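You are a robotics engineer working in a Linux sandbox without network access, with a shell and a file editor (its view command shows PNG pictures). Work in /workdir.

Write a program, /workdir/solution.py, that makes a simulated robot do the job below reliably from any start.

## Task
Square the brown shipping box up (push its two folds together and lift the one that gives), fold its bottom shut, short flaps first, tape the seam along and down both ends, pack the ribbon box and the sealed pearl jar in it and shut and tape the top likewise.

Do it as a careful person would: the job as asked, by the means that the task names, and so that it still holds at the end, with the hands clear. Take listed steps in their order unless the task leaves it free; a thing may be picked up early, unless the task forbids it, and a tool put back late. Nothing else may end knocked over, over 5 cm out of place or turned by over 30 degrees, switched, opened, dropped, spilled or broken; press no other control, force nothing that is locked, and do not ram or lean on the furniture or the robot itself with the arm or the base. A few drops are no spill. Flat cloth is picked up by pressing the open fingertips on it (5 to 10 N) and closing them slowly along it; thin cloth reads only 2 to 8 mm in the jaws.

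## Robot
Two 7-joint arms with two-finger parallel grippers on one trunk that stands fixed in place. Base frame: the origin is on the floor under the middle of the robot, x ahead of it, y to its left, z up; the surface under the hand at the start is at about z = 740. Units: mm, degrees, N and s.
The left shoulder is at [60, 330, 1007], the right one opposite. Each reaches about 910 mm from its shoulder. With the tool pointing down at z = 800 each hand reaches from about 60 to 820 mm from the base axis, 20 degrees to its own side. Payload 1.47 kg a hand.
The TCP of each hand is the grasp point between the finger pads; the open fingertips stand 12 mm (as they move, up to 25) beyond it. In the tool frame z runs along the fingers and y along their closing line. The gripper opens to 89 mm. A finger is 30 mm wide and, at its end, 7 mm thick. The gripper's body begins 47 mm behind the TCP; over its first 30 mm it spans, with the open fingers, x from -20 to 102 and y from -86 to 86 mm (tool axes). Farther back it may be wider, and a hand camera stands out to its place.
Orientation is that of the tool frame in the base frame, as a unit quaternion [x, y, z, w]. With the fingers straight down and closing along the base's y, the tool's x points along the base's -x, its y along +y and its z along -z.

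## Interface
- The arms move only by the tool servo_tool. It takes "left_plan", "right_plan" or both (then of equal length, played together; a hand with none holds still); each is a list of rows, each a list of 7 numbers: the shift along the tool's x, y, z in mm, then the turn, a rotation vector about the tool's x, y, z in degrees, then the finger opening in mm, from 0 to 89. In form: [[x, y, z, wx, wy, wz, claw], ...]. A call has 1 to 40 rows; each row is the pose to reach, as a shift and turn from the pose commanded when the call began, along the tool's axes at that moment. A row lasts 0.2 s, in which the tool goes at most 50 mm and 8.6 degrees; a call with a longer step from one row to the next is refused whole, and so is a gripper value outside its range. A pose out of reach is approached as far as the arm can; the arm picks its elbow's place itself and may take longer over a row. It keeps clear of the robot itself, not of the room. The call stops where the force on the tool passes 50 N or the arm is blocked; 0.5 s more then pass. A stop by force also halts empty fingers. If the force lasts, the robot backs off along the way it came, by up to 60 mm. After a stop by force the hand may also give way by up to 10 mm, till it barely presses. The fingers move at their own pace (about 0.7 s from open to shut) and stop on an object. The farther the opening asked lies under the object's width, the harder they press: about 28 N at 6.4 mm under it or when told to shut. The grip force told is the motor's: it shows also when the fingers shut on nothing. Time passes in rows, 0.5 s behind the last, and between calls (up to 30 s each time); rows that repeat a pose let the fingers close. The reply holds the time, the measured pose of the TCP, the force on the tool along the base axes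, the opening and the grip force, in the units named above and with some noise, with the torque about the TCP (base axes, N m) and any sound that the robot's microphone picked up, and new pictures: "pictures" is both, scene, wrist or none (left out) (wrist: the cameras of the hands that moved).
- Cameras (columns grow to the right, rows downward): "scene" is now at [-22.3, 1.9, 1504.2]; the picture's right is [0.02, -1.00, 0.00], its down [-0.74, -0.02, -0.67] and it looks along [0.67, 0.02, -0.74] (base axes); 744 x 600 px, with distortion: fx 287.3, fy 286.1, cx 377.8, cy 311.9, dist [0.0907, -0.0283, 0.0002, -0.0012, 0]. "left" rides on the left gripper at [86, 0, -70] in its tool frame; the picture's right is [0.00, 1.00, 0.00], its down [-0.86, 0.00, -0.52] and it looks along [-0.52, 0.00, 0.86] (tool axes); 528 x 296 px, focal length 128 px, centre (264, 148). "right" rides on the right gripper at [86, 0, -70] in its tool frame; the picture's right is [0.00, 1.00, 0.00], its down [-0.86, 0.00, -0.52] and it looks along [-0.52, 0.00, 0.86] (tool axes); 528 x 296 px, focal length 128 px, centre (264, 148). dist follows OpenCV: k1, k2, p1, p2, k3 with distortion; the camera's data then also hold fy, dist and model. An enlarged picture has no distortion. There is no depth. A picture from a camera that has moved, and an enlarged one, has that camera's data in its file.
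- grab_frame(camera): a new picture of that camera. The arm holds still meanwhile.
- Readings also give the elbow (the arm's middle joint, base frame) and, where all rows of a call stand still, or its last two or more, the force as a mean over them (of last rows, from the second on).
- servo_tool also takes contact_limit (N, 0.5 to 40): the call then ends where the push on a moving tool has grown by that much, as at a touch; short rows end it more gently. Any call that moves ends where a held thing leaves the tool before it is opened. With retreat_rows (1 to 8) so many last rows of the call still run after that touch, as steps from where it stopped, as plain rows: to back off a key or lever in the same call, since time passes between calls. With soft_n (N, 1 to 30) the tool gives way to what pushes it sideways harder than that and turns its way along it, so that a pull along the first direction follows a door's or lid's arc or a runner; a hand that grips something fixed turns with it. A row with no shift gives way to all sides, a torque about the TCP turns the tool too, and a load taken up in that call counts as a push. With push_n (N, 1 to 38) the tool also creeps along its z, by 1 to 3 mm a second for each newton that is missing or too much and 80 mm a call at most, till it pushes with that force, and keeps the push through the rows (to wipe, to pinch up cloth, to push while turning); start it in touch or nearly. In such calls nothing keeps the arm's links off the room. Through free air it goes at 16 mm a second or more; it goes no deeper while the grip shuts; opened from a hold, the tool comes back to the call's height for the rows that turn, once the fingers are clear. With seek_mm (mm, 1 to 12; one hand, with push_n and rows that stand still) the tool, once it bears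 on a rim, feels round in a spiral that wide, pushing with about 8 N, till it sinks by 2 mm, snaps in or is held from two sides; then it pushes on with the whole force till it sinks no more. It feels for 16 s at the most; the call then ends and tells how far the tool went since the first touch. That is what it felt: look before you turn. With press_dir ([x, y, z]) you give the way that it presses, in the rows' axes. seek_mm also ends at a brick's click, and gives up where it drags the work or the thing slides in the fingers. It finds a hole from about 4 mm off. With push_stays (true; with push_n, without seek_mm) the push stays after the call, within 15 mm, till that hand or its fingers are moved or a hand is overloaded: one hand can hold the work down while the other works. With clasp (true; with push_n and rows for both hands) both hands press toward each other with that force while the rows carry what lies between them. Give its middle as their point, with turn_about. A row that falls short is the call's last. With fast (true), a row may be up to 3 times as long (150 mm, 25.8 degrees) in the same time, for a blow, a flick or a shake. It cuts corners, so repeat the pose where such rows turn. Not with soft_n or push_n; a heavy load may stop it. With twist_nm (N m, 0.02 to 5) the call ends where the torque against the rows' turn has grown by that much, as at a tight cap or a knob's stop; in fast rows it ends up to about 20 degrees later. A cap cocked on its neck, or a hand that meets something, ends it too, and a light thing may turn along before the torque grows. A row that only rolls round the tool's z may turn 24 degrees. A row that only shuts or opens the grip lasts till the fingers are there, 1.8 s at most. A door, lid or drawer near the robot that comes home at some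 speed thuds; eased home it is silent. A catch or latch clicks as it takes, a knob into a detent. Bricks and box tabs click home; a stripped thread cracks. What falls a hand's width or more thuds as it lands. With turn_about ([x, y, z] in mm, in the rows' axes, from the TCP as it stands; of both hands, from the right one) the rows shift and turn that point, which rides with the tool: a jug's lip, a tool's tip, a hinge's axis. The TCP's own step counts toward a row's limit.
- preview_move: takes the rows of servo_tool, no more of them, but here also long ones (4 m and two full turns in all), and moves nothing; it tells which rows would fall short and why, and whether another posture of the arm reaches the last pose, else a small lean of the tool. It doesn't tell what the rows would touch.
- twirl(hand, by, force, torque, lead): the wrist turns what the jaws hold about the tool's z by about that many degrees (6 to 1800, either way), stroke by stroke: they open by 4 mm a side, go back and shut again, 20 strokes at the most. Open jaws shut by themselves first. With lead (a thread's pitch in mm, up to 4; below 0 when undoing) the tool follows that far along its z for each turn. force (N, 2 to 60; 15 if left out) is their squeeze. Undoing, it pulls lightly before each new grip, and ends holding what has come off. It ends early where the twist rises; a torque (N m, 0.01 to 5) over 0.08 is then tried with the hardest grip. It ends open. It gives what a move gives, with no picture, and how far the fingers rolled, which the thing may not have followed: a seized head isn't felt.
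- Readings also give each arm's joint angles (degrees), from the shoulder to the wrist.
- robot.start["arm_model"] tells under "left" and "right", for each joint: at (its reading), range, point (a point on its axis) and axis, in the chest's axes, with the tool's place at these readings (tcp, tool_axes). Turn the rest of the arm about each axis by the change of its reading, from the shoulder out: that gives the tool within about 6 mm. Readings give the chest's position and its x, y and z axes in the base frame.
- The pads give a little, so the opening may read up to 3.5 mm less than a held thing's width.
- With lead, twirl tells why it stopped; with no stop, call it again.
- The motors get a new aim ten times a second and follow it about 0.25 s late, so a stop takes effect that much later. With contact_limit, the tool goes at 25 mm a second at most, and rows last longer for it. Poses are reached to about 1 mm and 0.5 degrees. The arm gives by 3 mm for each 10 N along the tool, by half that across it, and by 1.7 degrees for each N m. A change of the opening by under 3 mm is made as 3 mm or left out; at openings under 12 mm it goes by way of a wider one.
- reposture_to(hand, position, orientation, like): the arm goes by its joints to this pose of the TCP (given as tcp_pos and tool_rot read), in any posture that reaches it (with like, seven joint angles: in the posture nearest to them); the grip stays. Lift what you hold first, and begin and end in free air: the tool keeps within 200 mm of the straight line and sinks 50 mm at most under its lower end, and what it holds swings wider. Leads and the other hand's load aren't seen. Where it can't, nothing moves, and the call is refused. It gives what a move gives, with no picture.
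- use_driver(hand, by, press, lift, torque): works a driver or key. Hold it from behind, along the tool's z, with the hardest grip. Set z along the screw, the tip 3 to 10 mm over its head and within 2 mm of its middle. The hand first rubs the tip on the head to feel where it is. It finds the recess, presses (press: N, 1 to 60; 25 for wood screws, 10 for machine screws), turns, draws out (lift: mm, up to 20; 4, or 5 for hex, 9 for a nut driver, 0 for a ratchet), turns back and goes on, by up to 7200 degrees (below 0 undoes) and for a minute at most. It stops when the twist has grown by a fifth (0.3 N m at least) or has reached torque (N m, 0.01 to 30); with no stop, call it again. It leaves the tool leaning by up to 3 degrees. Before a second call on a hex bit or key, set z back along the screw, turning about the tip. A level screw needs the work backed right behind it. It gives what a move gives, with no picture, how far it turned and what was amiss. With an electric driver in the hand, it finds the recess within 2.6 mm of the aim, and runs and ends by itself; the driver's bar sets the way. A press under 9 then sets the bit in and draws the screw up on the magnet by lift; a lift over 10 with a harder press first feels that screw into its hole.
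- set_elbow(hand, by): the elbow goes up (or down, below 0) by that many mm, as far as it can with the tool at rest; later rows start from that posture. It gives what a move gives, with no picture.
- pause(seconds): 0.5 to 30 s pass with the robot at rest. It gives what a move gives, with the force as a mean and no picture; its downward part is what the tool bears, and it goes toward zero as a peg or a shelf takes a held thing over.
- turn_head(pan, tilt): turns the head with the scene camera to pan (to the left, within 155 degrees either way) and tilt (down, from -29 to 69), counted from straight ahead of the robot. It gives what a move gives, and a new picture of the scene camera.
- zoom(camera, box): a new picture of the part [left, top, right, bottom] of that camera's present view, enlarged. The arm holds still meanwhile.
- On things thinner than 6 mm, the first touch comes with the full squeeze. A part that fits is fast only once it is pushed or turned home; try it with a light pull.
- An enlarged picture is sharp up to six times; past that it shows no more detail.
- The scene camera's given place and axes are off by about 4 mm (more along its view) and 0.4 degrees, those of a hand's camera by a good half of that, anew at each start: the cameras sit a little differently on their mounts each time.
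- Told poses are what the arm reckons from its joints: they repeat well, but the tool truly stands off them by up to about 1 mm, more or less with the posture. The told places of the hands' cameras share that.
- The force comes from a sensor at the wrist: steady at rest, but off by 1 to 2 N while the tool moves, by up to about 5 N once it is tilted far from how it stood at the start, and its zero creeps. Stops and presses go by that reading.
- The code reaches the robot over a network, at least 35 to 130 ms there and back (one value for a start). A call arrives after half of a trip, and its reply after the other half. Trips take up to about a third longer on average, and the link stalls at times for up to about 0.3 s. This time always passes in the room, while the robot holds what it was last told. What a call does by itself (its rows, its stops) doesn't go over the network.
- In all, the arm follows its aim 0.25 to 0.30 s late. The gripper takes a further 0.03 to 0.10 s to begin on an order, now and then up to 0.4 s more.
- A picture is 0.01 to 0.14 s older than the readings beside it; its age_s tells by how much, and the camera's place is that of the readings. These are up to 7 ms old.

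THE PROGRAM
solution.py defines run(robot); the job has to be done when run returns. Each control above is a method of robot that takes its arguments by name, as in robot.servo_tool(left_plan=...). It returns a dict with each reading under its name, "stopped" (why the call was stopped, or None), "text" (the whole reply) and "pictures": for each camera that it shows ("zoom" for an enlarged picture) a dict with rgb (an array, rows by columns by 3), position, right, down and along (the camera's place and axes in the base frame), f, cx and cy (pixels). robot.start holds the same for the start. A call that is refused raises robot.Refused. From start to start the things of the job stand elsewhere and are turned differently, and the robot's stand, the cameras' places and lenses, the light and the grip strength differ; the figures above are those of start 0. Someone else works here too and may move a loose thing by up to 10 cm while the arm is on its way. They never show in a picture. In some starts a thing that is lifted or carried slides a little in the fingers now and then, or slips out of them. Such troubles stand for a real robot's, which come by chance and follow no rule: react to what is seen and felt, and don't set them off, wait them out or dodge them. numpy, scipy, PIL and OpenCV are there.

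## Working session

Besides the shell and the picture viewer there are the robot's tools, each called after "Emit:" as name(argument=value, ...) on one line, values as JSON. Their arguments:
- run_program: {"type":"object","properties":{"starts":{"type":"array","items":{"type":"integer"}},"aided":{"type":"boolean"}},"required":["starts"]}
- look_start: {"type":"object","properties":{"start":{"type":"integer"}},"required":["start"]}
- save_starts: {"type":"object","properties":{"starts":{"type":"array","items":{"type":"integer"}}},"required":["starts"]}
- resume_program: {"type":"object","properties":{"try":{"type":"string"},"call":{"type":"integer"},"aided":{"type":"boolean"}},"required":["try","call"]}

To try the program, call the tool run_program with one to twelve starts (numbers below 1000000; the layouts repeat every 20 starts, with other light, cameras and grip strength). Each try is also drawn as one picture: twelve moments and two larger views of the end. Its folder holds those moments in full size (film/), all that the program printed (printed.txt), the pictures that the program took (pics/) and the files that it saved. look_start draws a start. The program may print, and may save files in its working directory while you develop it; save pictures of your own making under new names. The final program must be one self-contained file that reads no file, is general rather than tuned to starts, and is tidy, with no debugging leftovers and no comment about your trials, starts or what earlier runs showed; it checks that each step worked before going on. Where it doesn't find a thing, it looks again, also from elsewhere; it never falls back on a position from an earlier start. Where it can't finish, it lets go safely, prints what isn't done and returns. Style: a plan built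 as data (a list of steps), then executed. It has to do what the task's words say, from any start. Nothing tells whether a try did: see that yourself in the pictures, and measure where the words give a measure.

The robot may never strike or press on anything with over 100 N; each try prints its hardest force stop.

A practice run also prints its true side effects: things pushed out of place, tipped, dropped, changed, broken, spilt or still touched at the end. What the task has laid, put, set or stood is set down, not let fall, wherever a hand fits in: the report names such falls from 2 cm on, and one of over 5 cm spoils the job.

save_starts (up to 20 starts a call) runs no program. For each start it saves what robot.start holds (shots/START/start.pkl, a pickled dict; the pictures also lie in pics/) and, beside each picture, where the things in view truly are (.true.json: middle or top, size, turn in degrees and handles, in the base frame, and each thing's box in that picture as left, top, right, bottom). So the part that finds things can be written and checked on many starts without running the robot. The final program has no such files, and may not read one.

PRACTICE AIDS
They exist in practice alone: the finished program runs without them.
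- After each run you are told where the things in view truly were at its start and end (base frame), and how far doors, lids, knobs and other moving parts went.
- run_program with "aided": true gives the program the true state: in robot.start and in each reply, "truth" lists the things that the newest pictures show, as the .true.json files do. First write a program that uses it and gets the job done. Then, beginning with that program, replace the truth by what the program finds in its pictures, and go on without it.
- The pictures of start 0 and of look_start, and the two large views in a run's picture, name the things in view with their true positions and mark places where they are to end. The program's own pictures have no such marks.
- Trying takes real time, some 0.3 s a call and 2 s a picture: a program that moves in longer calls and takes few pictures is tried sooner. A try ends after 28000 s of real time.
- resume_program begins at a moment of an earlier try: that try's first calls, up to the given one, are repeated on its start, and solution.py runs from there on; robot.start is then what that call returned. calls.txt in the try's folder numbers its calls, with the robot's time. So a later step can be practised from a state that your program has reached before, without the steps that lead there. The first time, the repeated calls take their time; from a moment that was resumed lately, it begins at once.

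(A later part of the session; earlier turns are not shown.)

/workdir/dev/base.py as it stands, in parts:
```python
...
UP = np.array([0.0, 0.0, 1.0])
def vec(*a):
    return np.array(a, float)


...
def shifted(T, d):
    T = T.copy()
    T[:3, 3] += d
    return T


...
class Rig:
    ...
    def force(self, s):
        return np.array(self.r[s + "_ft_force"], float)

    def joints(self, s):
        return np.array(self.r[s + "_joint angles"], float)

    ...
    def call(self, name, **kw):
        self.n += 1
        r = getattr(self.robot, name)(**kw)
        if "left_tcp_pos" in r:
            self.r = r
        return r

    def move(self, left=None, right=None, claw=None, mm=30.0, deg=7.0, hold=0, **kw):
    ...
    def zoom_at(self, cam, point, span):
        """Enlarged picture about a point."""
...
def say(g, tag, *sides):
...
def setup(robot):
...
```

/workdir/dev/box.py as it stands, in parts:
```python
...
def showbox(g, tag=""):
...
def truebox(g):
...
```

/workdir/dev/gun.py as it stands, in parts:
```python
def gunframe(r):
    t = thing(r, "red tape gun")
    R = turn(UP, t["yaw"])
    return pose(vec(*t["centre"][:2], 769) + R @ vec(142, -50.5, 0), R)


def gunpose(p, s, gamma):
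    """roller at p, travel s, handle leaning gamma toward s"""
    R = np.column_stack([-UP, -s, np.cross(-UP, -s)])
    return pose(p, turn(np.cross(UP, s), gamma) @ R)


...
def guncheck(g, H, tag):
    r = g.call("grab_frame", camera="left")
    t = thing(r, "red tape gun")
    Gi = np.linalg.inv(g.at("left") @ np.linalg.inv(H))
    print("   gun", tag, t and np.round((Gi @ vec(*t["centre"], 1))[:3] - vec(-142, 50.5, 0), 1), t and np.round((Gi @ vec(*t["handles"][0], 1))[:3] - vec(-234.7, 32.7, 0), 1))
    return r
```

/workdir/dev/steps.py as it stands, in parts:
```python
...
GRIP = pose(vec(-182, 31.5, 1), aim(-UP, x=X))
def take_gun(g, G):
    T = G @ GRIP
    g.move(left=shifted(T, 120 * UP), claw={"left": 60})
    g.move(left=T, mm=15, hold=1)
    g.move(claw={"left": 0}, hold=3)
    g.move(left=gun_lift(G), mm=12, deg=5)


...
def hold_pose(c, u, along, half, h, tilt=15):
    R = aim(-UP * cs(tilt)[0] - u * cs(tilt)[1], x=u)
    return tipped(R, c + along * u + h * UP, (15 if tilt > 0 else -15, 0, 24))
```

```bash
cd /workdir; cat dev/box.py dev/gun.py dev/steps.py dev/e16.py dev/mock.py dev/t1.py dev/mk.sh dev/show.sh
```

```text
def boxframe(r):
    """Centre of the walls and axes (u, v, w) from the truth."""
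    T = {t["name"].replace("brown shipping box", "").strip(): t for t in r["truth"] if "shipping" in t["name"]}
    return T


def showbox(g, tag=""):
    r = g.call("grab_frame", camera="scene"); g.scene = r["pictures"]["scene"]
    T = boxframe(r)
    print(f"[{g.n}] {tag}", {"".join(w[0] for w in k.split()): t["now"] for k, t in T.items() if "now" in t and (abs(t["now"]) > .5) and k not in ("back wall", "right wall")},
          {k or "f": [int(x) for x in t.get("centre", t.get("top"))] + [t.get("yaw"), t.get("tilt")] for k, t in T.items() if k in ("", "inside")})
    for t in r["truth"]:
        if "tape" in t["name"] and "gun" not in t["name"]:
            print("   ", t)
    return T


def claspose(c, axis, half, lean, tau=30):
    """Two tools that touch the walls at c -+ half*axis; lean is the direction that the wrists rise in."""
    out = {}
    for s, d in (("left", axis), ("right", -axis)):
        R = aim(d * np.cos(np.radians(tau)) - lean * np.sin(np.radians(tau)), x=lean)
        out[s] = tipped(R, c - half * d, (15, 0, 21))
    return out


def truebox(g):
    T = showbox(g)
    P = {k: np.array(T[k]["centre"]) for k in ("left wall", "right wall", "back wall", "") if k in T}
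    if "left wall" in P and "right wall" in P:
        c, u = (P["left wall"] + P["right wall"]) / 2, unit(P["left wall"] - P["right wall"])
    else:
        c, u = (P[""] + P["back wall"]) / 2, unit(np.cross(UP, P[""] - P["back wall"]))
    u = u * np.sign(u[0])
    print("   box", np.round(c), np.round(u, 3))
    return c, u

def gunframe(r):
    t = thing(r, "red tape gun")
    R = turn(UP, t["yaw"])
    return pose(vec(*t["centre"][:2], 769) + R @ vec(142, -50.5, 0), R)


def gunpose(p, s, gamma):
    """roller at p, travel s, handle leaning gamma toward s"""
    R = np.column_stack([-UP, -s, np.cross(-UP, -s)])
    return pose(p, turn(np.cross(UP, s), gamma) @ R)


def gripon(phi, xg=-188):
    c, s = np.cos(np.radians(phi)), np.sin(np.radians(phi))
    return pose(vec(xg, 31.5, 1), aim(vec(s, 0, -c), x=vec(c, 0, s)))




def guncheck(g, H, tag):
    r = g.call("grab_frame", camera="left")
    t = thing(r, "red tape gun")
    Gi = np.linalg.inv(g.at("left") @ np.linalg.inv(H))
    print("   gun", tag, t and np.round((Gi @ vec(*t["centre"], 1))[:3] - vec(-142, 50.5, 0), 1), t and np.round((Gi @ vec(*t["handles"][0], 1))[:3] - vec(-234.7, 32.7, 0), 1))
    return r


X, Y = np.eye(3)[:2]
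TABLE = 740.0


def cs(deg):
    return np.cos(np.radians(deg)), np.sin(np.radians(deg))


def both(g, ways, **kw):
    ways = [ways] if isinstance(ways, dict) else ways
    return g.move(left=[w["left"] for w in ways], right=[w["right"] for w in ways], **kw)


def square(g, O, u):
    v = np.cross(UP, u)
    A, B = O - 100 * u, O + 100 * u
    C = B + 140 * u

    def finger(d, tilt, p):
        c, s = cs(tilt)
        R = aim(-UP * c + d * s, x=v)
        return tipped(R, p, (0, np.sign(R[:, 1] @ d) * 6, 24.4))

    def edge(s, d):
        T = g.at(s)
        return (T @ vec(0, np.sign(T[:3, 1] @ d) * 6, 24.4, 1))[:3]

    L = lambda d, h: finger(u, 15, A + d * u + h * UP)
    Rt = lambda d, h: finger(-u, 30, C - d * u + h * UP)
    goto(g, "left", L(-15, 140)); goto(g, "right", Rt(-15, 140))
    g.move(left=L(-15, 14), right=Rt(-15, 16), claw={"left": 0, "right": 0}, hold=2)
    g.move(left=L(-15, -5), mm=1, contact_limit=2); g.move(right=Rt(-15, -5), mm=1, contact_limit=2)
    zl, zr = edge("left", u)[2] - 740 + .3, edge("right", -u)[2] - 740 + 3
    g.move(left=L(-15, zl), right=Rt(-15, zr), mm=2)
    for dl, dr, h in [(3, 3, 1), (4, 7, 20), (10, 19, 28)]:
        g.move(left=L(dl, zl), right=Rt(dr, zr + h), mm=2, hold=2)

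    def grip(th, psi, tl, tr):
        (c, s), (c2, s2) = cs(psi), cs(th - psi)
        return {"left": finger(u, tl, B + 200 * (-u * c + UP * s) + 3.5 * UP), "right": finger(-u, tr, B + 140 * (u * c2 + UP * s2) + 4 * UP)}

    def level(th):
        c, s = cs(th)
        return np.degrees(np.arctan2(140 * s, 200 + 140 * c))

    key = lambda th: grip(th, level(th) * min(1, (th - 30) / 40), *(vec(15, 30) + vec(40, 25) * np.clip((th - 40) / 60, 0, 1)))
    both(g, [grip(35, 2, 15, 30)] + [key(th) for th in np.arange(40, 139, 7)], mm=10, hold=2); say(g, "pinched"); showbox(g)
    both(g, [key(th) for th in (128, 120, 112)], mm=10)
    both(g, [grip(112 - 12 * k, level(112) + (92 - level(112)) * k, 55 - 10 * k, 55 - 8 * k) for k in np.linspace(0, 1, 8)], mm=10, hold=2); say(g, "laid"); showbox(g)
    g.move(left=shifted(g.cmd["left"], -45 * u + 10 * UP), right=shifted(g.cmd["right"], 30 * u), mm=5, hold=2); showbox(g)
    g.move(left=shifted(g.cmd["left"], 40 * UP), right=shifted(g.cmd["right"], 20 * u + 130 * UP))
    return B + 70 * u + 104 * UP


def roll(g, c, axis, goal, way, grip_at=(0, 0, 0), tau=30):
    """Clasp the long walls about c, turn a quarter (way = +1: the top goes away from the robot) and set the middle down at goal."""
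    ahead = np.cross(UP, axis)
    lean = unit(UP - way * ahead)
    def P(half):
        out = {}
        for s, d in (("left", axis), ("right", -axis)):
            R = aim(d * cs(tau)[0] - lean * cs(tau)[1], x=ahead + way * UP)
            out[s] = tipped(R, c + np.asarray(grip_at, float) - half * d, (0, np.sign(R[:, 1] @ lean) * 6, 24.4))
        return out
    both(g, P(115), claw={"left": 0, "right": 0}); say(g, "near")
    both(g, P(80), mm=6, hold=2)
    for half in (74, 71, 68, 66, 64):
        both(g, P(half), mm=2, hold=2)
        press = (g.force("right") - g.force("left")) @ axis / 2
        print(half, press)
        if press > 4: break
    base = dict(g.cmd)
    yaw = np.degrees(np.arctan2(-axis[0], -axis[1]))
    def at(p, k, y):
        M = pose(p, turn(UP, yaw * y) @ turn(-axis, 90 * way * k)) @ pose(-c, np.eye(3))
        return {s: M @ base[s] for s in SIDES}
    top = vec(*goal[:2], 740 + 180)
    both(g, [at(vec(*c[:2], c[2] + 25), 0, 0)] + [at(top, k, 1) for k in np.linspace(.1, .9, 9)] + [at(goal + 20 * UP, 1, 1)], mm=15, deg=5); say(g, "rolled"); showbox(g)
    both(g, at(goal - 10 * UP, 1, 1), mm=2, contact_limit=2); say(g, "down")
    g.move(left=shifted(g.cmd["left"], 30 * Y), right=shifted(g.cmd["right"], -30 * Y), mm=5)
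    g.move(left=shifted(g.cmd["left"], 30 * Y + 60 * UP), right=shifted(g.cmd["right"], -30 * Y + 60 * UP))
    showbox(g)


def rest(g, x=420, z=1080):
    both(g, {s: pose(vec(x, y, z), aim(-UP, x=X)) for s, y in (("left", 300), ("right", -200))})


def short_flaps(g, c, u):
    """c: the middle between the two hinges; u points away from the robot."""
    def P(ang, off=0.0):
        out = {}
        k, s_ = cs(ang)
        tilt = np.interp(ang, (100, 160), (16, 3))
        rad = np.interp(ang, (0, 75, 165), (48, 38, 44))
        for s, d in (("left", -u), ("right", u)):
            R = aim(-UP * cs(tilt)[0] + d * cs(tilt)[1], x=-d)
            e, n = d * s_ + UP * k, -d * k + UP * s_
            low = min((R @ vec(x, 0, 24.4) - R @ vec(15, 0, 24.4)) @ n for x in (-15, 15))
            out[s] = tipped(R, c - 102 * d + rad * e + (1.8 - low + off) * n, (15, 0, 24.4))
        return out
    first = P(-18)
    both(g, {s: shifted(first[s], 70 * UP) for s in SIDES}, claw={"left": 0, "right": 0}); say(g, "over")
    prev = -18
    for ang in (50, 90, 130, 155, 163, 168, 172):
        both(g, [P(a) for a in np.linspace(prev, ang, 2 + int((ang - prev) / 12))], mm=8, hold=2); prev = ang
        say(g, ang); showbox(g)
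        if ang > 150 and (g.force("right") - g.force("left")) @ u / 2 > 8: break
    both(g, [P(a) for a in np.arange(155, 60, -12)], mm=8)
    both(g, {s: shifted(g.cmd[s], 100 * UP) for s in SIDES}); showbox(g)


def long_flaps(g, c, u):
    w = np.cross(UP, u)
    def P(ang, rad=50, tilt=40):
        out = {}
        k, s_ = cs(ang)
        for s, d in (("left", -w), ("right", w)):
            R = aim(-UP * cs(tilt)[0] + d * cs(tilt)[1], x=u)
            e, n = d * s_ + UP * k, -d * k + UP * s_
            low = min((R @ vec(0, y, 24.4) for y in (-6, 6)), key=lambda p: p @ n)
            out[s] = pose(c - 72 * d + rad * e + 1.8 * n - low, R)
        return out
    first = P(-20)
    both(g, {s: shifted(first[s], 70 * UP) for s in SIDES}, claw={"left": 0, "right": 0}); say(g, "over")
    prev = -20
    for ang in (20, 50, 80, 92, 96):
        both(g, [P(a) for a in np.linspace(prev, ang, 5)], mm=8, hold=2); prev = ang
        print(ang, g.force("left"), g.force("right")); showbox(g)
    both(g, [P(a) for a in range(90, 20, -10)], mm=10)
    both(g, {s: shifted(g.cmd[s], 60 * UP) for s in SIDES}); showbox(g)


GRIP = pose(vec(-182, 31.5, 1), aim(-UP, x=X))


def take_gun(g, G):
    T = G @ GRIP
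    g.move(left=shifted(T, 120 * UP), claw={"left": 60})
    g.move(left=T, mm=15, hold=1)
    g.move(claw={"left": 0}, hold=3)
    g.move(left=gun_lift(G), mm=12, deg=5)


def gun_lift(G):
    """Hand poses that raise the gun on its nose."""
    nose = (G @ vec(10, 0, -29, 1))[:3]
    T = G @ GRIP
    out = []
    for a in np.linspace(0, 50, 6)[1:]:
        P = about(nose, G[:3, 1], a) @ T
        back = (P[:3, 3] - T[:3, 3]) @ G[:3, 0] + a / 50 * np.clip(T[0, 3] - 400, 0, 200)
        out.append(shifted(P, -back * G[:3, 0]))
    return out


def hold_pose(c, u, along, half, h, tilt=15):
    R = aim(-UP * cs(tilt)[0] - u * cs(tilt)[1], x=u)
    return tipped(R, c + along * u + h * UP, (15 if tilt > 0 else -15, 0, 24))

def run(robot):
    g = setup(robot)
    c, u = truebox(g)
    g.move(right=pose(vec(400, -120, 1100), aim(-UP, x=Y)))
    short_flaps(g, vec(*c[:2], 929), u)
    g.move(right=pose(vec(400, -120, 1100), aim(-UP, x=Y)))
    rest(g); c, u = truebox(g)
    long_flaps(g, vec(*c[:2], 933), u)
    rest(g); c, u = truebox(g)
    g.zoom_at("scene", c + 60 * UP, 350)
"""Kinematic stand-in for the robot: follows rows by min-norm IK and records postures."""
import numpy as np, pickle
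from scipy.spatial.transform import Rotation as Rot
def segdist(a,b,c,d):
    P=a+np.linspace(0,1,8)[:,None]*(b-a); Q=c+np.linspace(0,1,8)[:,None]*(d-c)
    return np.linalg.norm(P[:,None]-Q[None],axis=2).min()
class Mock:
    class Refused(Exception): pass
    def __init__(s, ns, n=0):
        s.ns=ns; s.start=pickle.load(open(f'/workdir/shots/{n}/start.pkl','rb'))
        s.arm={k:ns['Arm'](s.start,k) for k in ('left','right')}
        s.q={k:np.array(s.start[k+'_joint angles'],float) for k in s.arm}
        s.w={k:88.8 for k in s.arm}; s.T={k:s.arm[k].chain(s.q[k])[0] for k in s.arm}
        s.reset(); s.t=0
    def reset(s): s.hist={k:[] for k in s.arm}; s.near=1e9; s.fail=[]
    def note(s):
        P={}
        for k in s.arm:
            T,p,a=s.arm[k].chain(s.q[k]); P[k]=[p[0],p[2],p[3],p[4],p[6],T[:3,3]-80*T[:3,2]]
            s.hist[k].append(np.r_[s.q[k],p[3],p[4],p[6]])
        s.near=min(s.near,*[segdist(a,b,c,d) for a,b in zip(P['left'][2:],P['left'][3:]) for c,d in zip(P['right'][2:],P['right'][3:])])
    def report(s,tag):
        print(f'== {tag}: arms {s.near:.0f}', s.fail[:2] or '')
        for k in s.arm:
            H=np.array(s.hist[k])
            if len(H) and np.ptp(H[:,:7],axis=0).max()>1:
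                print('  ',k[0],' '.join(f'{a:.0f}..{b:.0f}' for a,b in zip(H[:,:7].min(0),H[:,:7].max(0))),f'| elbow z>{H[:,9].min():.0f} wrist z>{min(H[:,12].min(),H[:,15].min()):.0f} x {H[:,10].min():.0f}..{H[:,10].max():.0f}')
        s.reset()
    def reply(s,stopped=None):
        r={'stopped':stopped,'text':'','t':round(s.t,1),'truth':[],'pictures':{'scene':s.start['pictures']['scene'],'zoom':None}}
        for k in s.arm:
            r.update({k+'_tcp_pos':s.T[k][:3,3].round(1).tolist(),k+'_tool_rot':Rot.from_matrix(s.T[k][:3,:3]).as_quat().tolist(),k+'_ft_force':[0,0,0],k+'_wrist_torque':[0,0,0],k+'_gripper_width':s.w[k],k+'_grasp_force':0,k+'_joint angles':s.q[k].tolist()})
        return r
    def servo_tool(s,left_plan=None,right_plan=None,**kw):
        plans={k:p for k,p in (('left',left_plan),('right',right_plan)) if p}
        T0=dict(s.T); n=len(next(iter(plans.values())))
        if 'contact_limit' in kw: n=max(1,int(n*.7))
        for i in range(n):
            for k,p in plans.items():
                T=T0[k]@s.ns['pose'](p[i][:3],Rot.from_rotvec(p[i][3:6],degrees=True).as_matrix())
                q=s.arm[k].solve(T,s.q[k],60)
                if q is None: s.fail.append((k,T[:3,3].round().tolist()))
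                else: s.q[k]=q
                s.T[k]=T; s.w[k]=p[i][6]
            s.note(); s.t+=.2
        return s.reply('the force on the tool changed' if 'contact_limit' in kw else None)
    def reposture_to(s,hand,position,orientation,like=None):
        T=s.ns['pose'](position,Rot.from_quat(orientation).as_matrix())
        q=s.arm[hand].solve(T,like if like is not None else s.q[hand],200)
        if q is None: s.fail.append((hand,'repost'))
        else: s.q[hand]=q
        s.T[hand]=T; s.note(); return s.reply()
    def __getattr__(s,name):
        return lambda **kw: s.reply()
def load(*files):
    ns={}
    for f in files: exec(compile(open('/workdir/dev/'+f).read(),f,'exec'),ns)
    return ns
import sys; sys.path.insert(0,'/workdir/dev')
from mock import *
ns=load('base.py','kin.py','box.py','gun.py','steps.py'); globals().update(ns)
ns['say']=lambda *a:None; ns['showbox']=lambda *a:{}; ns['print']=lambda *a:None
xb,yb=float(sys.argv[1]),float(sys.argv[2])
m=Mock(ns); g=setup(m)
u=vec(*cs(-90),0); O=vec(xb+30,yb+170,740)
c=square(g,O,u); m.report('square')
roll(g,c,u,vec(xb,yb,871),1); m.report('roll')
rest(g); m.report('rest')
short_flaps(g,vec(xb,yb,929),X); m.report('short')
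rest(g); m.report('rest')
long_flaps(g,vec(xb,yb,933),X); m.report('long')
rest(g); m.report('rest')
G=pose(vec(663,400,769),turn(UP,2))
take_gun(g,G); m.report('take')
for top in (935,868):
    P=lambda s,h,gam: gunpose(vec(xb+s,yb,top+h),X,gam)@GRIP
    g.move(left=[shifted(g.cmd['left'],100*UP),P(-140,0,-10)]); m.report('to start')
    g.move(right=hold_pose(vec(xb,yb,top),X,70,0,0)); 
    g.move(left=[P(-116,-50,-10),P(-116,12,-10),P(-20,12,0)]); m.report('tape1')
    g.move(right=pose(vec(xb,-200,1080),aim(-UP,x=X)))
    g.move(left=[P(116,12,55),P(116,-50,55),P(116,-50,30),P(130,50,30)]); m.report('tape2')
goto(g,'left',pose(vec(420,300,1080),aim(-UP,x=X))); m.reset()
roll(g,vec(xb,yb,871),u,vec(xb,yb,844),-1); m.report('roll2')
roll(g,vec(xb,yb,844),u,vec(xb,yb,804),-1,grip_at=(25,0,0)); m.report('roll3')
rest(g); m.report('rest')
short_flaps(g,vec(xb,yb,862),X); m.report('short')
#!/bin/bash
# usage: mk.sh file1 file2 ...  -> concatenates into solution.py
cd /workdir/dev; cat "$@" > /workdir/solution.py; python3 -m py_compile /workdir/solution.py && echo ok
#!/bin/bash
# compact view of a run's printed output: show.sh NNN [from] [to]
grep -v "stops so far\|hardest press" /workdir/runs/$1_*/printed.txt | sed -e 's/ M=\[[^]]*\]//; s/ gf=[0-9.]*//; s/, /,/g' | cut -c1-170 | sed -n "${2:-1},${3:-999}p"
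```

```bash
cd /workdir; ls runs/024_start0 runs/024_start0/pics runs/024_start0/film | head -80; cat start0/pics/000_scene.json | head -40; cat shots/0/pics/*scene*.true.json | head -c 5000
```

```text
runs/024_start0:
calls.txt
film
film.png
pics
printed.txt
solution.py

runs/024_start0/film:
00_63s.png
01_73s.png
02_78s.png
03_83s.png
04_86s.png
05_89s.png
06_100s.png
07_107s.png
08_109s.png
09_113s.png
10_119s.png
11_122s.png

runs/024_start0/pics:
043_scene.json
043_scene.png
049_scene.json
049_scene.png
051_scene.json
051_scene.png
053_scene.json
053_scene.png
055_scene.json
055_scene.png
057_scene.json
057_scene.png
059_scene.json
059_scene.png
061_scene.json
061_scene.png
065_scene.json
065_scene.png
069_scene.json
069_scene.png
073_scene.json
073_scene.png
075_scene.json
075_scene.png
077_scene.json
077_scene.png
079_scene.json
079_scene.png
081_scene.json
081_scene.png
084_scene.json
084_scene.png
086_scene.json
086_scene.png
087_zoom.json
087_zoom.png
{"position": [-22.3, 1.9, 1504.2], "right": [0.0237, -0.9997, 0.0], "down": [-0.7412, -0.0176, -0.6711], "along": [0.6709, 0.0159, -0.7414], "f": 287.3, "cx": 377.8, "cy": 311.9, "fy": 286.1, "dist": [0.0907, -0.0283, 0.0002, -0.0012, 0], "model": "radial", "age_s": 0.024}{"time_s": 0.0, "things": [{"name": "ribbon box", "centre": [693.0, -241.0, 764.0], "size": [100.0, 48.0, 48.0], "yaw": -74.0, "tilt": 0, "foot_top_z": [740.0, 788.0], "box": [437, 290, 472, 314]}, {"name": "brown shipping box inside", "top": [450.0, 205.0, 813.0], "size": [188.0, 128.0], "yaw": -107.0}, {"name": "sealed pearl jar", "centre": [437.0, -292.0, 771.0], "size": [53.0, 53.0, 62.0], "yaw": 25.0, "tilt": 0, "foot_top_z": [740.0, 802.0], "box": [474, 350, 499, 377]}, {"name": "red tape gun", "centre": [521.0, 445.0, 769.0], "size": [307.0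, 125.0, 58.0], "yaw": 2.0, "tilt": 0, "foot_top_z": [740.0, 798.0], "handles": [[429.0, 424.0, 769.0]], "box": [220, 295, 275, 383]}, {"name": "brown shipping box left wall", "centre": [511.0, 218.0, 748.0], "moves": "turns", "axis": [-0.95, 0.3, 0.0], "pivot": [490.0, 151.0, 749.0], "now": 2.0, "shut_open": [90.0, 0.0], "box": [287, 326, 344, 364]}, {"name": "upper foot", "centre": [500.0, -615.0, 753.0], "size": [240.0, 30.0, 26.0], "yaw": -2.0, "tilt": 0, "foot_top_z": [740.0, 766.0], "box": [568, 319, 620, 392]}, {"name": "swift spindle", "centre": [465.0, -517.0, 790.0], "size": [32.0, 32.0, 88.0], "yaw": 90.0, "tilt": 0, "foot_top_z": [746.0, 834.0], "box": [556, 343, 578, 364]}, {"name": "brown shipping box left bottom flap", "centre": [423.0, 245.0, 748.0], "handles": [[390.0, 232.0, 749.0]], "moves": "turns", "axis": [-0.3, -0.95, 0.03], "pivot": [457.0, 235.0, 748.0], "now": 0.0, "shut_open": [90.0, 0.0], "box": [275, 352, 327, 385]}, {"name": "brown shipping box left top flap", "centre": [599.0, 190.0, 748.0], "handles": [[625.0, 182.0, 748.0]], "moves": "turns", "axis": [0.3, 0.95, -0.03], "pivot": [565.0, 201.0, 748.0], "now": 0.0, "shut_open": [90.0, 0.0], "box": [306, 311, 351, 335]}, {"name": "bearing ring", "centre": [525.0, -517.0, 768.0], "size": [36.0, 36.0, 8.0], "yaw": 90.0, "tilt": 0, "foot_top_z": [764.0, 772.0], "box": [548, 336, 562, 348]}, {"name": "yarn peg", "centre": [445.0, -465.0, 789.0], "size": [20.0, 20.0, 90.0], "yaw": 90.0, "tilt": 0, "foot_top_z": [744.0, 834.0], "box": [543, 349, 561, 367]}, {"name": "yarn peg", "centre": [495.0, -465.0, 789.0], "size": [20.0, 20.0, 90.0], "yaw": 90.0, "tilt": 0, "foot_top_z": [744.0, 834.0], "box": [538, 335, 554, 353]}, {"name": "brown shipping box front bottom flap", "centre": [410.0, 218.0, 742.0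], "handles": [[394.0, 257.0, 742.0]], "moves": "turns", "axis": [0.3, 0.95, 0.0], "pivot": [444.0, 207.0, 742.0], "now": 0.0, "shut_open": [90.0, 0.0], "box": [274, 366, 336, 394]}, {"name": "brown shipping box front top flap", "centre": [594.0, 160.0, 742.0], "handles": [[620.0, 152.0, 742.0]], "moves": "turns", "axis": [-0.3, -0.95, 0.0], "pivot": [560.0, 171.0, 742.0], "now": 0.0, "shut_open": [90.0, 0.0], "box": [344, 320, 353, 335]}, {"name": "yarn peg", "centre": [545.0, -465.0, 789.0], "size": [20.0, 20.0, 90.0], "yaw": 90.0, "tilt": 0, "foot_top_z": [744.0, 834.0], "box": [532, 321, 547, 339]}, {"name": "bearing ring", "centre": [585.0, -517.0, 768.0], "size": [36.0, 36.0, 8.0], "yaw": 90.0, "tilt": 0, "foot_top_z": [764.0, 772.0], "box": [542, 321, 554, 332]}]}
```

View /workdir/start0/pics/000_scene.png

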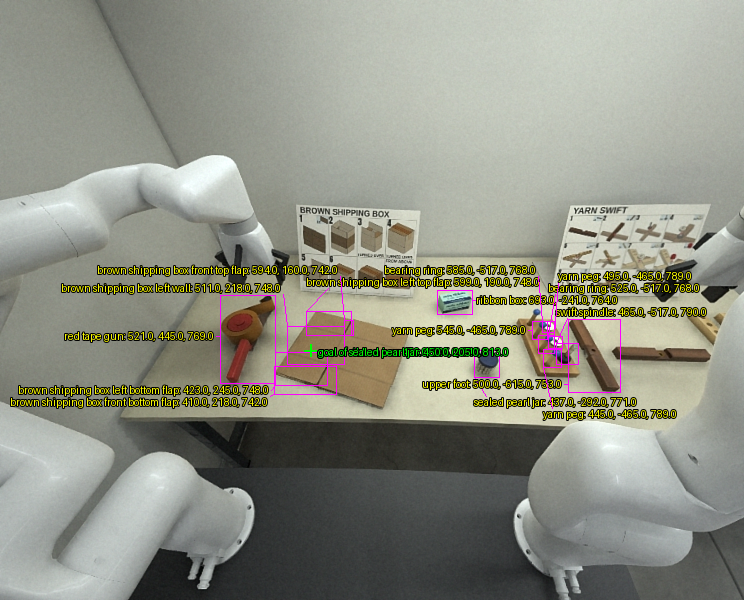

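```bash
cd /workdir; ls -t pics | head -60
```

```text
m.png
all1.png
all0.png
```

```bash
cd /workdir; for d in runs/00[2-9]* runs/01[0-7]*; do echo $d: $(ls $d/pics | grep png | tr '\n' ' '); done | cut -c1-400; cat dev/mont.py; cat dev/viz.py
```

```text
runs/002_start0: 000_left.png 000_right.png 000_scene.png 001_zoom.png 002_zoom.png 003_zoom.png 004_zoom.png 005_zoom.png 006_zoom.png
runs/003_start0: 000_left.png 000_right.png 000_scene.png 001_left.png 002_zoom.png 003_left.png 004_zoom.png 007_left.png 007_scene.png 008_zoom.png
runs/004_start0: 000_left.png 000_right.png 000_scene.png 003_zoom.png 005_zoom.png 009_zoom.png 011_zoom.png
runs/005_start0: 000_left.png 000_right.png 000_scene.png 008_scene.png 009_zoom.png 011_scene.png 012_zoom.png 014_scene.png 015_zoom.png 017_scene.png 018_zoom.png 020_scene.png 021_zoom.png 023_scene.png 024_zoom.png 026_scene.png 027_zoom.png 030_scene.png 031_zoom.png
runs/006_start0: 000_left.png 000_right.png 000_scene.png 004_zoom.png 005_zoom.png 010_zoom.png 011_zoom.png
runs/007_start0: 000_left.png 000_right.png 000_scene.png 007_scene.png 014_scene.png 015_zoom.png 021_scene.png 022_zoom.png
runs/008_start0: 000_left.png 000_right.png 000_scene.png 009_scene.png 016_zoom.png 017_zoom.png 027_scene.png 028_zoom.png
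runs/009_start0: 000_left.png 000_right.png 000_scene.png 006_scene.png 019_scene.png 036_scene.png 037_zoom.png 059_scene.png 060_zoom.png
runs/010_start0: 026_zoom.png 027_zoom.png 028_zoom.png 029_zoom.png
runs/011_start0: 000_left.png 000_right.png 000_scene.png 005_scene.png 024_scene.png 025_zoom.png 032_scene.png 033_zoom.png 039_scene.png 040_zoom.png 042_scene.png 043_zoom.png
runs/012_start0: 000_left.png 000_right.png 000_scene.png 007_left.png
runs/013_start0: 000_left.png 000_right.png 000_scene.png 011_scene.png 012_zoom.png 013_zoom.png 025_zoom.png 026_zoom.png 027_scene.png 028_zoom.png
runs/014_start0: 000_left.png 000_right.png 000_scene.png 006_left.png 009_left.png 011_left.png 013_left.png 015_left.png 026_zoom.png 028_zoom.png 029_left.png
runs/015_start0: 030_left.png 042_zoom.png 045_zoom.png 046_left.png
runs/016_start0: 031_left.png 042_zoom.png 044_zoom.png 046_left.png
runs/017_start0: 046_zoom.png 051_scene.png 055_scene.png 057_scene.png 059_scene.png 062_scene.png 064_scene.png 065_zoom.png
import sys
from PIL import Image, ImageDraw
# usage: mont.py out cols [scale] files...
out,cols=sys.argv[1],int(sys.argv[2]); fs=sys.argv[3:]; sc=1.0
try: sc=float(fs[0]); fs=fs[1:]
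except ValueError: pass
ims=[Image.open(f).convert('RGB') for f in fs]
ims=[i.resize((int(i.width*sc),int(i.height*sc)),Image.LANCZOS) for i in ims]
w=max(i.width for i in ims)
rows=[ims[k:k+cols] for k in range(0,len(ims),cols)]
W=Image.new('RGB',(w*cols,sum(max(i.height for i in r) for r in rows)))
y=0;n=0
for r in rows:
    for j,i in enumerate(r):
        ImageDraw.Draw(i).text((3,3),fs[n].split('/')[-1],fill=(255,255,0)); n+=1
        W.paste(i,(j*w,y))
    y+=max(i.height for i in r)
W.save(out)
import json, numpy as np, cv2
from PIL import Image
def load(path):
    c=json.load(open(path.replace('.png','.json')))
    c={k:(np.array(v,float) if isinstance(v,list) else v) for k,v in c.items()}
    c['rgb']=np.array(Image.open(path).convert('RGB'))
    return c
def proj(c,P):
    d=np.asarray(P,float)-c['position']
    z=d@c['along']; x=d@c['right']/z; y=d@c['down']/z
    if 'dist' in c:
        k1,k2,p1,p2,k3=c['dist'][:5]; r=x*x+y*y; g=1+k1*r+k2*r*r+k3*r**3
        x,y=x*g+2*p1*x*y+p2*(r+2*x*x), y*g+p1*(r+2*y*y)+2*p2*x*y
    return np.stack([c['cx']+c['f']*x, c['cy']+c.get('fy',c['f'])*y],-1)
def ray(c,u,v):
    x=(u-c['cx'])/c['f']; y=(v-c['cy'])/c.get('fy',c['f'])
    return c['along']+x*c['right']+y*c['down']
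def hit(c,u,v,z):
    d=ray(c,u,v); return c['position']+d*(z-c['position'][2])/d[2]
def tri(obs):
    A=np.zeros((3,3));b=np.zeros(3)
    for c,u,v in obs:
        d=ray(c,u,v); d/=np.linalg.norm(d); M=np.eye(3)-np.outer(d,d); A+=M; b+=M@c['position']
    return np.linalg.solve(A,b)
def ortho(c,o,ex,ey,xr,yr,s,grid=10):
    X,Y=np.meshgrid(np.arange(xr[0],xr[1],1/s),np.arange(yr[1],yr[0],-1/s))
    uv=proj(c,np.asarray(o,float)+X[...,None]*np.asarray(ex,float)+Y[...,None]*np.asarray(ey,float)).astype(np.float32)
    im=cv2.remap(c['rgb'],uv[...,0],uv[...,1],cv2.INTER_CUBIC)
    if grid:
        ov=im.copy()
        for x in range(int(np.ceil(xr[0]/grid))*grid,int(xr[1]),grid):
            u=int((x-xr[0])*s); cv2.line(ov,(u,0),(u,im.shape[0]),(0,255,255),1)
        for y in range(int(np.ceil(yr[0]/grid))*grid,int(yr[1]),grid):
            v=int((yr[1]-y)*s); cv2.line(ov,(0,v),(im.shape[1],v),(0,255,255),1)
        im=cv2.addWeighted(im,.8,ov,.2,0)
        for x in range(int(np.ceil(xr[0]/grid/2))*grid*2,int(xr[1]),grid*2): cv2.putText(im,str(x),(int((x-xr[0])*s)-10,10),0,.33,(255,255,0),1)
        for y in range(int(np.ceil(yr[0]/grid/2))*grid*2,int(yr[1]),grid*2): cv2.putText(im,str(y),(0,int((yr[1]-y)*s)+3),0,.33,(255,255,0),1)
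    return im
```

```bash
cd /workdir; python3 dev/mont.py pics/m.png 2 runs/003_start0/pics/002_zoom.png runs/003_start0/pics/004_zoom.png runs/004_start0/pics/003_zoom.png runs/004_start0/pics/005_zoom.png runs/002_start0/pics/001_zoom.png runs/002_start0/pics/002_zoom.png; python3 -c "
from PIL import Image; print(Image.open('pics/m.png').size)"
```

```text
(1488, 1502)
```

View /workdir/pics/m.png

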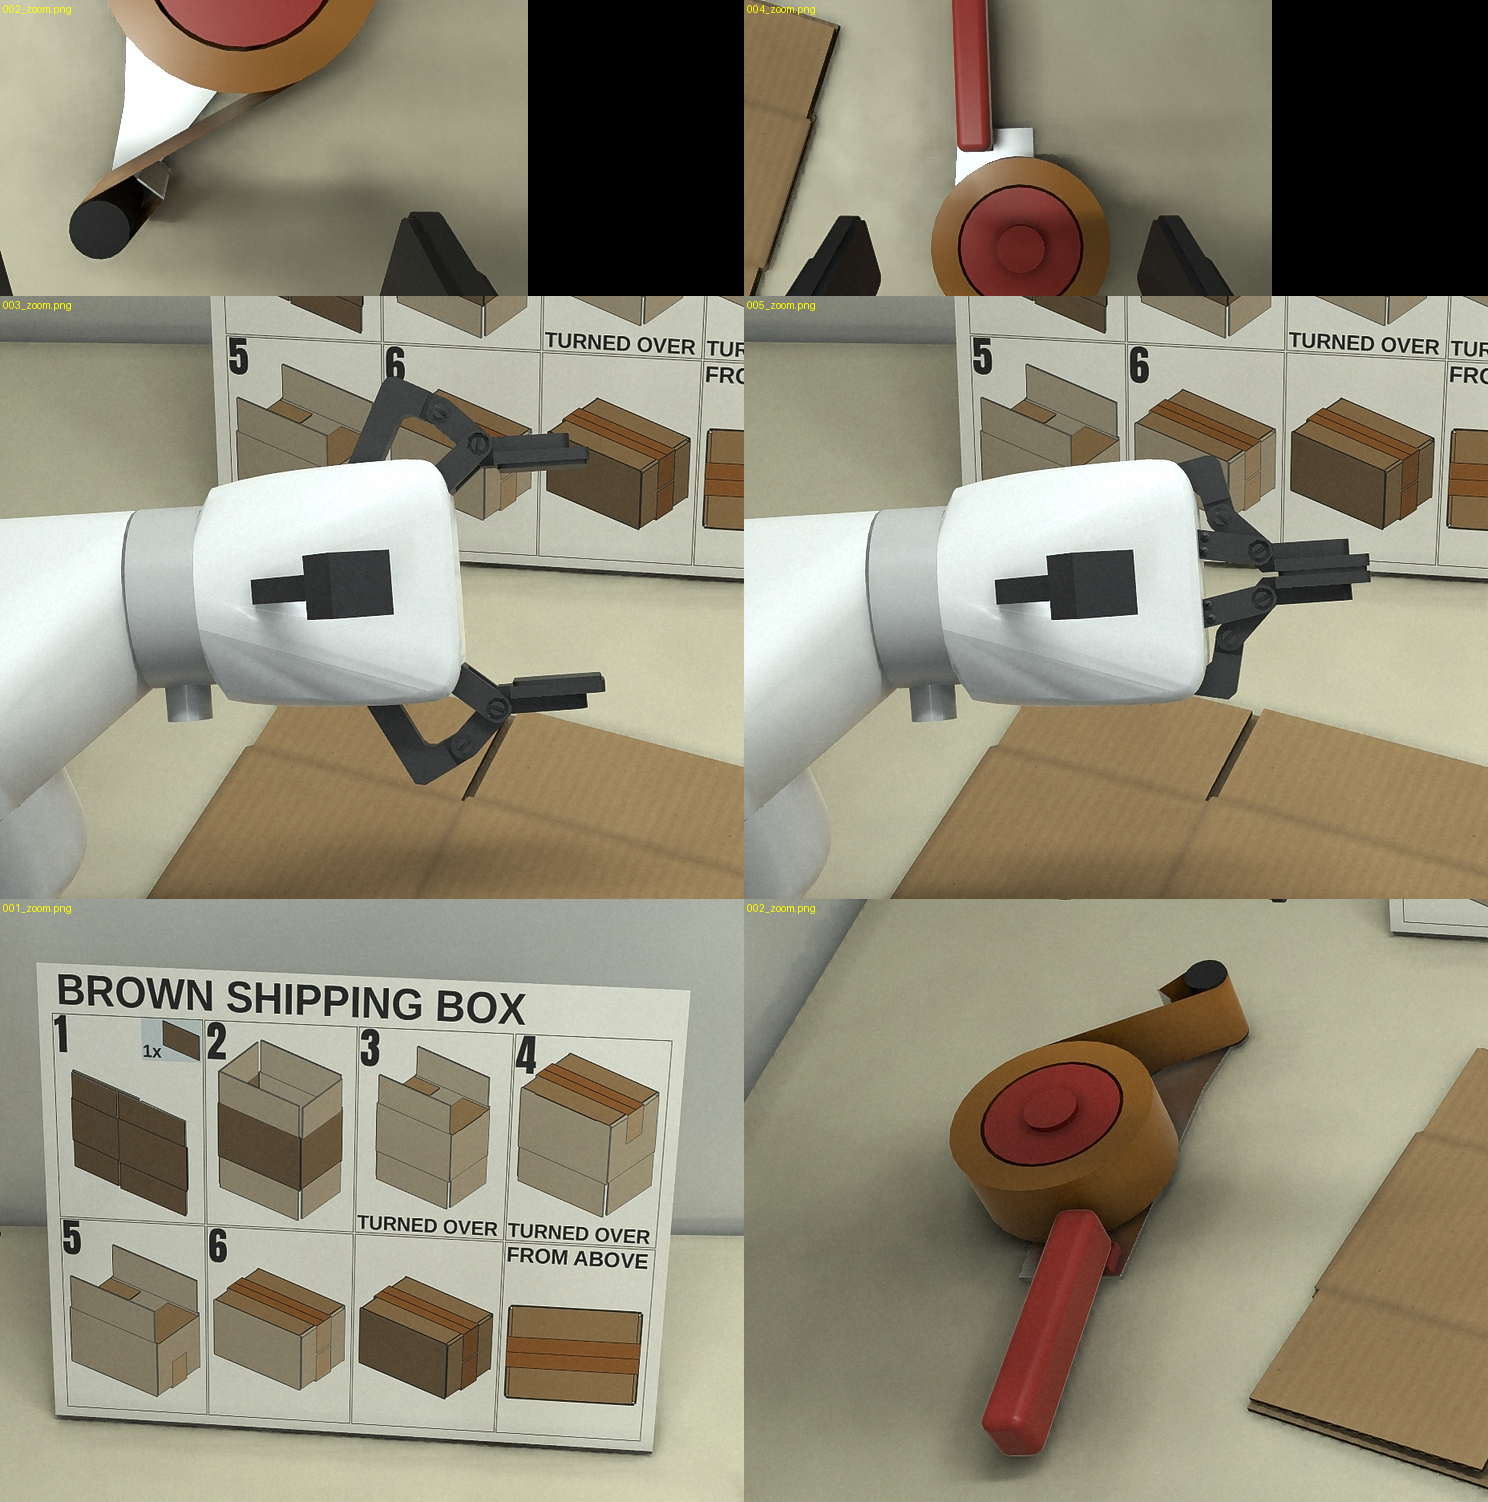

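```bash
cd /workdir/dev; cat > e17.py <<'EOF'

def run(robot):
    g = setup(robot)
    r = g.call("grab_frame", camera="scene"); G = gunframe(r)
    c, u = truebox(g); top = vec(*c[:2], 935)
    take_gun(g, G); say(g, "raised", "left")
    g.move(left=shifted(g.cmd["left"], 120 * UP), mm=15); say(g, "lifted", "left")
    P = lambda s, h, gam: gunpose(top + s * u + h * UP, u, gam) @ GRIP
    g.move(left=[P(-160, 0, -10), P(-135, -50, -10)], mm=15, deg=5, hold=2); say(g, "start", "left"); guncheck(g, GRIP, "start")
    print(np.round(g.joints("left")))
    H = lambda h: hold_pose(top, u, 70, 0, h)
    g.move(right=H(90), claw={"right": 60})
    g.move(right=H(30), mm=6, hold=2); say(g, "h30", "right"); showbox(g)
    for h in (10, 2, -2, -5):
        g.move(right=H(h), mm=3, hold=2); say(g, h, "right"); showbox(g)
    g.zoom_at("scene", top, 400)
    for s in (-122, -118, -115, -112, -109):
        g.move(left=P(s, -50, -10), mm=2, hold=2); say(g, s); showbox(g)
        if g.force("left") @ u < -4: break
    guncheck(g, GRIP, "wall")
    g.move(left=P(s, -25, -10), mm=3, hold=2); say(g, "up"); showbox(g)
    g.move(left=P(s, 0, -10), mm=3, hold=2); say(g, "up"); showbox(g)
    g.zoom_at("scene", top - 100 * u, 250)
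EOF
./mk.sh base.py kin.py box.py gun.py steps.py e17.py
```

```text
ok
```

Emit:
resume_program(try="024_start0", call=69, aided=true)

```text
start 0: the program ran to its end; ended at 163 s after 29 calls; force stops 0; side effects: order carton back bottom is still touched; order carton front bottom is still touched; tape gun is still touched; picture: runs/025_start0/film.png
truly, at the start (base frame, mm): ribbon box middle [693.0, -241.0, 764.0], turned -74.0 degrees; brown shipping box inside top [450.0, 205.0, 813.0], turned -107.0 degrees; sealed pearl jar middle [437.0, -292.0, 771.0], turned 25.0 degrees; red tape gun middle [521.0, 445.0, 769.0], turned 2.0 degrees; brown shipping box left wall middle [511.0, 218.0, 748.0], turned to 2.0 degrees (shut 90.0, open 0.0); upper foot middle [500.0, -615.0, 753.0], turned -2.0 degrees; swift spindle middle [465.0, -517.0, 790.0], turned 90.0 degrees; brown shipping box left bottom flap middle [423.0, 245.0, 748.0], turned to 0.0 degrees (shut 90.0, open 0.0); brown shipping box left top flap middle [599.0, 190.0, 748.0], turned to 0.0 degrees (shut 90.0, open 0.0); bearing ring middle [525.0, -517.0, 768.0], turned 90.0 degrees; yarn peg middle [445.0, -465.0, 789.0], turned 90.0 degrees; yarn peg middle [495.0, -465.0, 789.0], turned 90.0 degrees; brown shipping box front bottom flap middle [410.0, 218.0, 742.0], turned to 0.0 degrees (shut 90.0, open 0.0); brown shipping box front top flap middle [594.0, 160.0, 742.0], turned to 0.0 degrees (shut 90.0, open 0.0); yarn peg middle [545.0, -465.0, 789.0], turned 90.0 degrees; bearing ring middle [585.0, -517.0, 768.0], turned 90.0 degrees
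truly, at the end (base frame, mm): brown shipping box middle [428.0, 124.0, 872.0], turned -168.0 degrees; ribbon box middle [693.0, -241.0, 764.0], turned -74.0 degrees; brown shipping box inside top [443.0, 54.0, 927.0], turned -168.0 degrees; sealed pearl jar middle [437.0, -292.0, 771.0], turned 25.0 degrees; brown shipping box left bottom flap middle [505.0, 69.0, 925.0], turned to 94.6 degrees (shut 90.0, open 0.0); red tape gun middle [247.0, 74.0, 1059.0], turned 41.0 degrees; brown shipping box front bottom flap middle [436.0, 89.0, 939.0], turned to 79.2 degrees (shut 90.0, open 0.0); brown shipping box back bottom flap middle [445.0, 17.0, 936.0], turned to 85.1 degrees (shut 90.0, open 0.0); brown shipping box left wall middle [539.0, 74.0, 871.0], turned to 87.2 degrees (shut 90.0, open 0.0); brown shipping box right bottom flap middle [375.0, 37.0, 922.0], turned to 101.8 degrees (shut 90.0, open 0.0); brown shipping box back wall middle [452.0, -18.0, 872.0], turned to 92.8 degrees (shut 90.0, open 0.0); brown shipping box left top flap middle [539.0, 74.0, 779.0], turned to 0.0 degrees (shut 90.0, open 0.0); brown shipping box right wall middle [340.0, 31.0, 872.0], turned to 87.2 degrees (shut 90.0, open 0.0); brown shipping box back top flap middle [451.0, -17.0, 776.0], turned to 1.8 degrees (shut 90.0, open 0.0); brown shipping box right top flap middle [340.0, 31.0, 780.0], turned to -0.0 degrees (shut 90.0, open 0.0); leaflet middle [839.0, 103.0, 873.0], turned -94.0 degrees
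truly, parts that move: brown shipping box left wall turns from 90 (shut) to 0 (open) degrees: 2 at the start, 2 to 89.7 on the way, 87.2 at the end; brown shipping box left bottom flap turns from 90 (shut) to 0 (open) degrees: 0 at the start, 0 to 170.1 on the way, 94.6 at the end; brown shipping box left top flap turns from 90 (shut) to 0 (open) degrees: 0 at the start, 0 to 0 on the way, 0 at the end; brown shipping box front bottom flap turns from 90 (shut) to 0 (open) degrees: 0 at the start, -1.7 to 89.5 on the way, 79.2 at the end; brown shipping box front top flap turns from 90 (shut) to 0 (open) degrees: 0 at the start, 0 to 3.1 on the way, 0.5 at the end; brown shipping box back bottom flap turns from 90 (shut) to 0 (open) degrees: 0 at the start, -0.6 to 90.6 on the way, 85.1 at the end; brown shipping box right bottom flap turns from 90 (shut) to 0 (open) degrees: 0 at the start, 0 to 172 on the way, 101.8 at the end; brown shipping box back wall turns from 90 (shut) to 0 (open) degrees: 90.3 at the start, 90.3 to 94.6 on the way, 92.8 at the end
[2]  {'fbf': 47.9, 'bbf': 48.6, 'rbf': 101.9, 'lbf': 100.1, 'lw': 87.2, 'ftf': 1.6} {'f': [451, 157, 871, 178.0, 90], 'inside': [448, 85, 926, 178.0, None]}
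   box [445.  84. 871.] [ 0.999 -0.034  0.   ]
[6] raised |l d[ 0 -1  0] F[ 0.3 -0.1 -3.6] w22
[7] lifted |l d[0 0 0] F[ 0.2  0.  -4. ] w22
[8] start |l d[ 1 -2  0] F[ 1.5 -0.8 -4. ] w22
   gun start [  5.9  -0.9 -16.1] [  5.3  -1.3 -26.9]
[-16. -51.  10. 175.  90. 104.  44.]
[11] h30 |r d[-1  0  0] F[0.7 0.  0.7] w60
[12]  {'lbf': 100.1, 'fbf': 47.8, 'bbf': 57.6, 'lw': 87.2, 'rbf': 101.8, 'ftf': 1.2} {'f': [425, 125, 871, -167.0, 90], 'inside': [441, 55, 926, -167.0, None]}
[13] 10 |r d[-1  1  3] F[0.1 0.7 5.2] w60
[14]  {'lbf': 100.1, 'fbf': 60.1, 'bbf': 72.1, 'lw': 87.2, 'rbf': 101.8, 'ftf': 1.1} {'f': [425, 125, 871, -167.0, 90], 'inside': [441, 55, 926, -167.0, None]}
[15] 2 |r d[0 2 5] F[-0.2  0.7  7.1] w61
[16]  {'lbf': 100.1, 'fbf': 69.2, 'bbf': 78.7, 'lw': 87.2, 'rbf': 101.8, 'ftf': 1.1} {'f': [425, 125, 871, -167.0, 90], 'inside': [441, 55, 926, -167.0, None]}
[17] -2 |r d[0 1 5] F[0.5 0.5 8.1] w60
[18]  {'lbf': 94.6, 'fbf': 75.4, 'bbf': 82.6, 'lw': 87.3, 'rbf': 101.8, 'btf': 1.1} {'f': [425, 124, 871, -167.0, 90], 'inside': [441, 54, 926, -167.0, None]}
[19] -5 |r d[0 1 6] F[0.6 0.3 9.2] w61
[20]  {'lbf': 94.6, 'fbf': 78.8, 'lw': 87.3, 'bbf': 84.8, 'rbf': 101.8, 'btf': 1.1} {'f': [425, 124, 871, -167.0, 90], 'inside': [441, 54, 926, -167.0, None]}
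[22] -122 |l d[-1 -2 -2] F[-4.8 -0.6 -3.5] w22 |r d[2 1 6] F[3.3 0.4 8.5] w61
[23]  {'lbf': 94.6, 'fbf': 79.1, 'lw': 87.2, 'bbf': 85.0, 'rbf': 101.8, 'btf': 1.7} {'f': [427, 124, 872, -168.0, 90], 'inside': [442, 54, 926, -168.0, None]}
   gun wall [  5.3  -0.4 -15.8] [  5.7  -1.1 -27.5]
[25] up |l d[-1 -2 -2] F[-3.7 -0.1 -4.7] w22 |r d[2 0 6] F[4.2 0.5 8.3] w61
[26]  {'lbf': 94.6, 'fbf': 79.1, 'lw': 87.2, 'bbf': 85.0, 'rbf': 101.8, 'btf': 1.8} {'f': [427, 124, 872, -168.0, 90], 'inside': [443, 54, 926, -168.0, None]}
[27] up |l d[-1 -1 -2] F[-3.3 -0.4 -4.5] w22 |r d[2 0 6] F[4.7 0.6 8.3] w61
[28]  {'lbf': 94.6, 'fbf': 79.2, 'bbf': 85.1, 'lw': 87.2, 'rbf': 101.8, 'btf': 1.8} {'f': [428, 124, 872, -168.0, 90], 'inside': [443, 54, 927, -168.0, None]}
```

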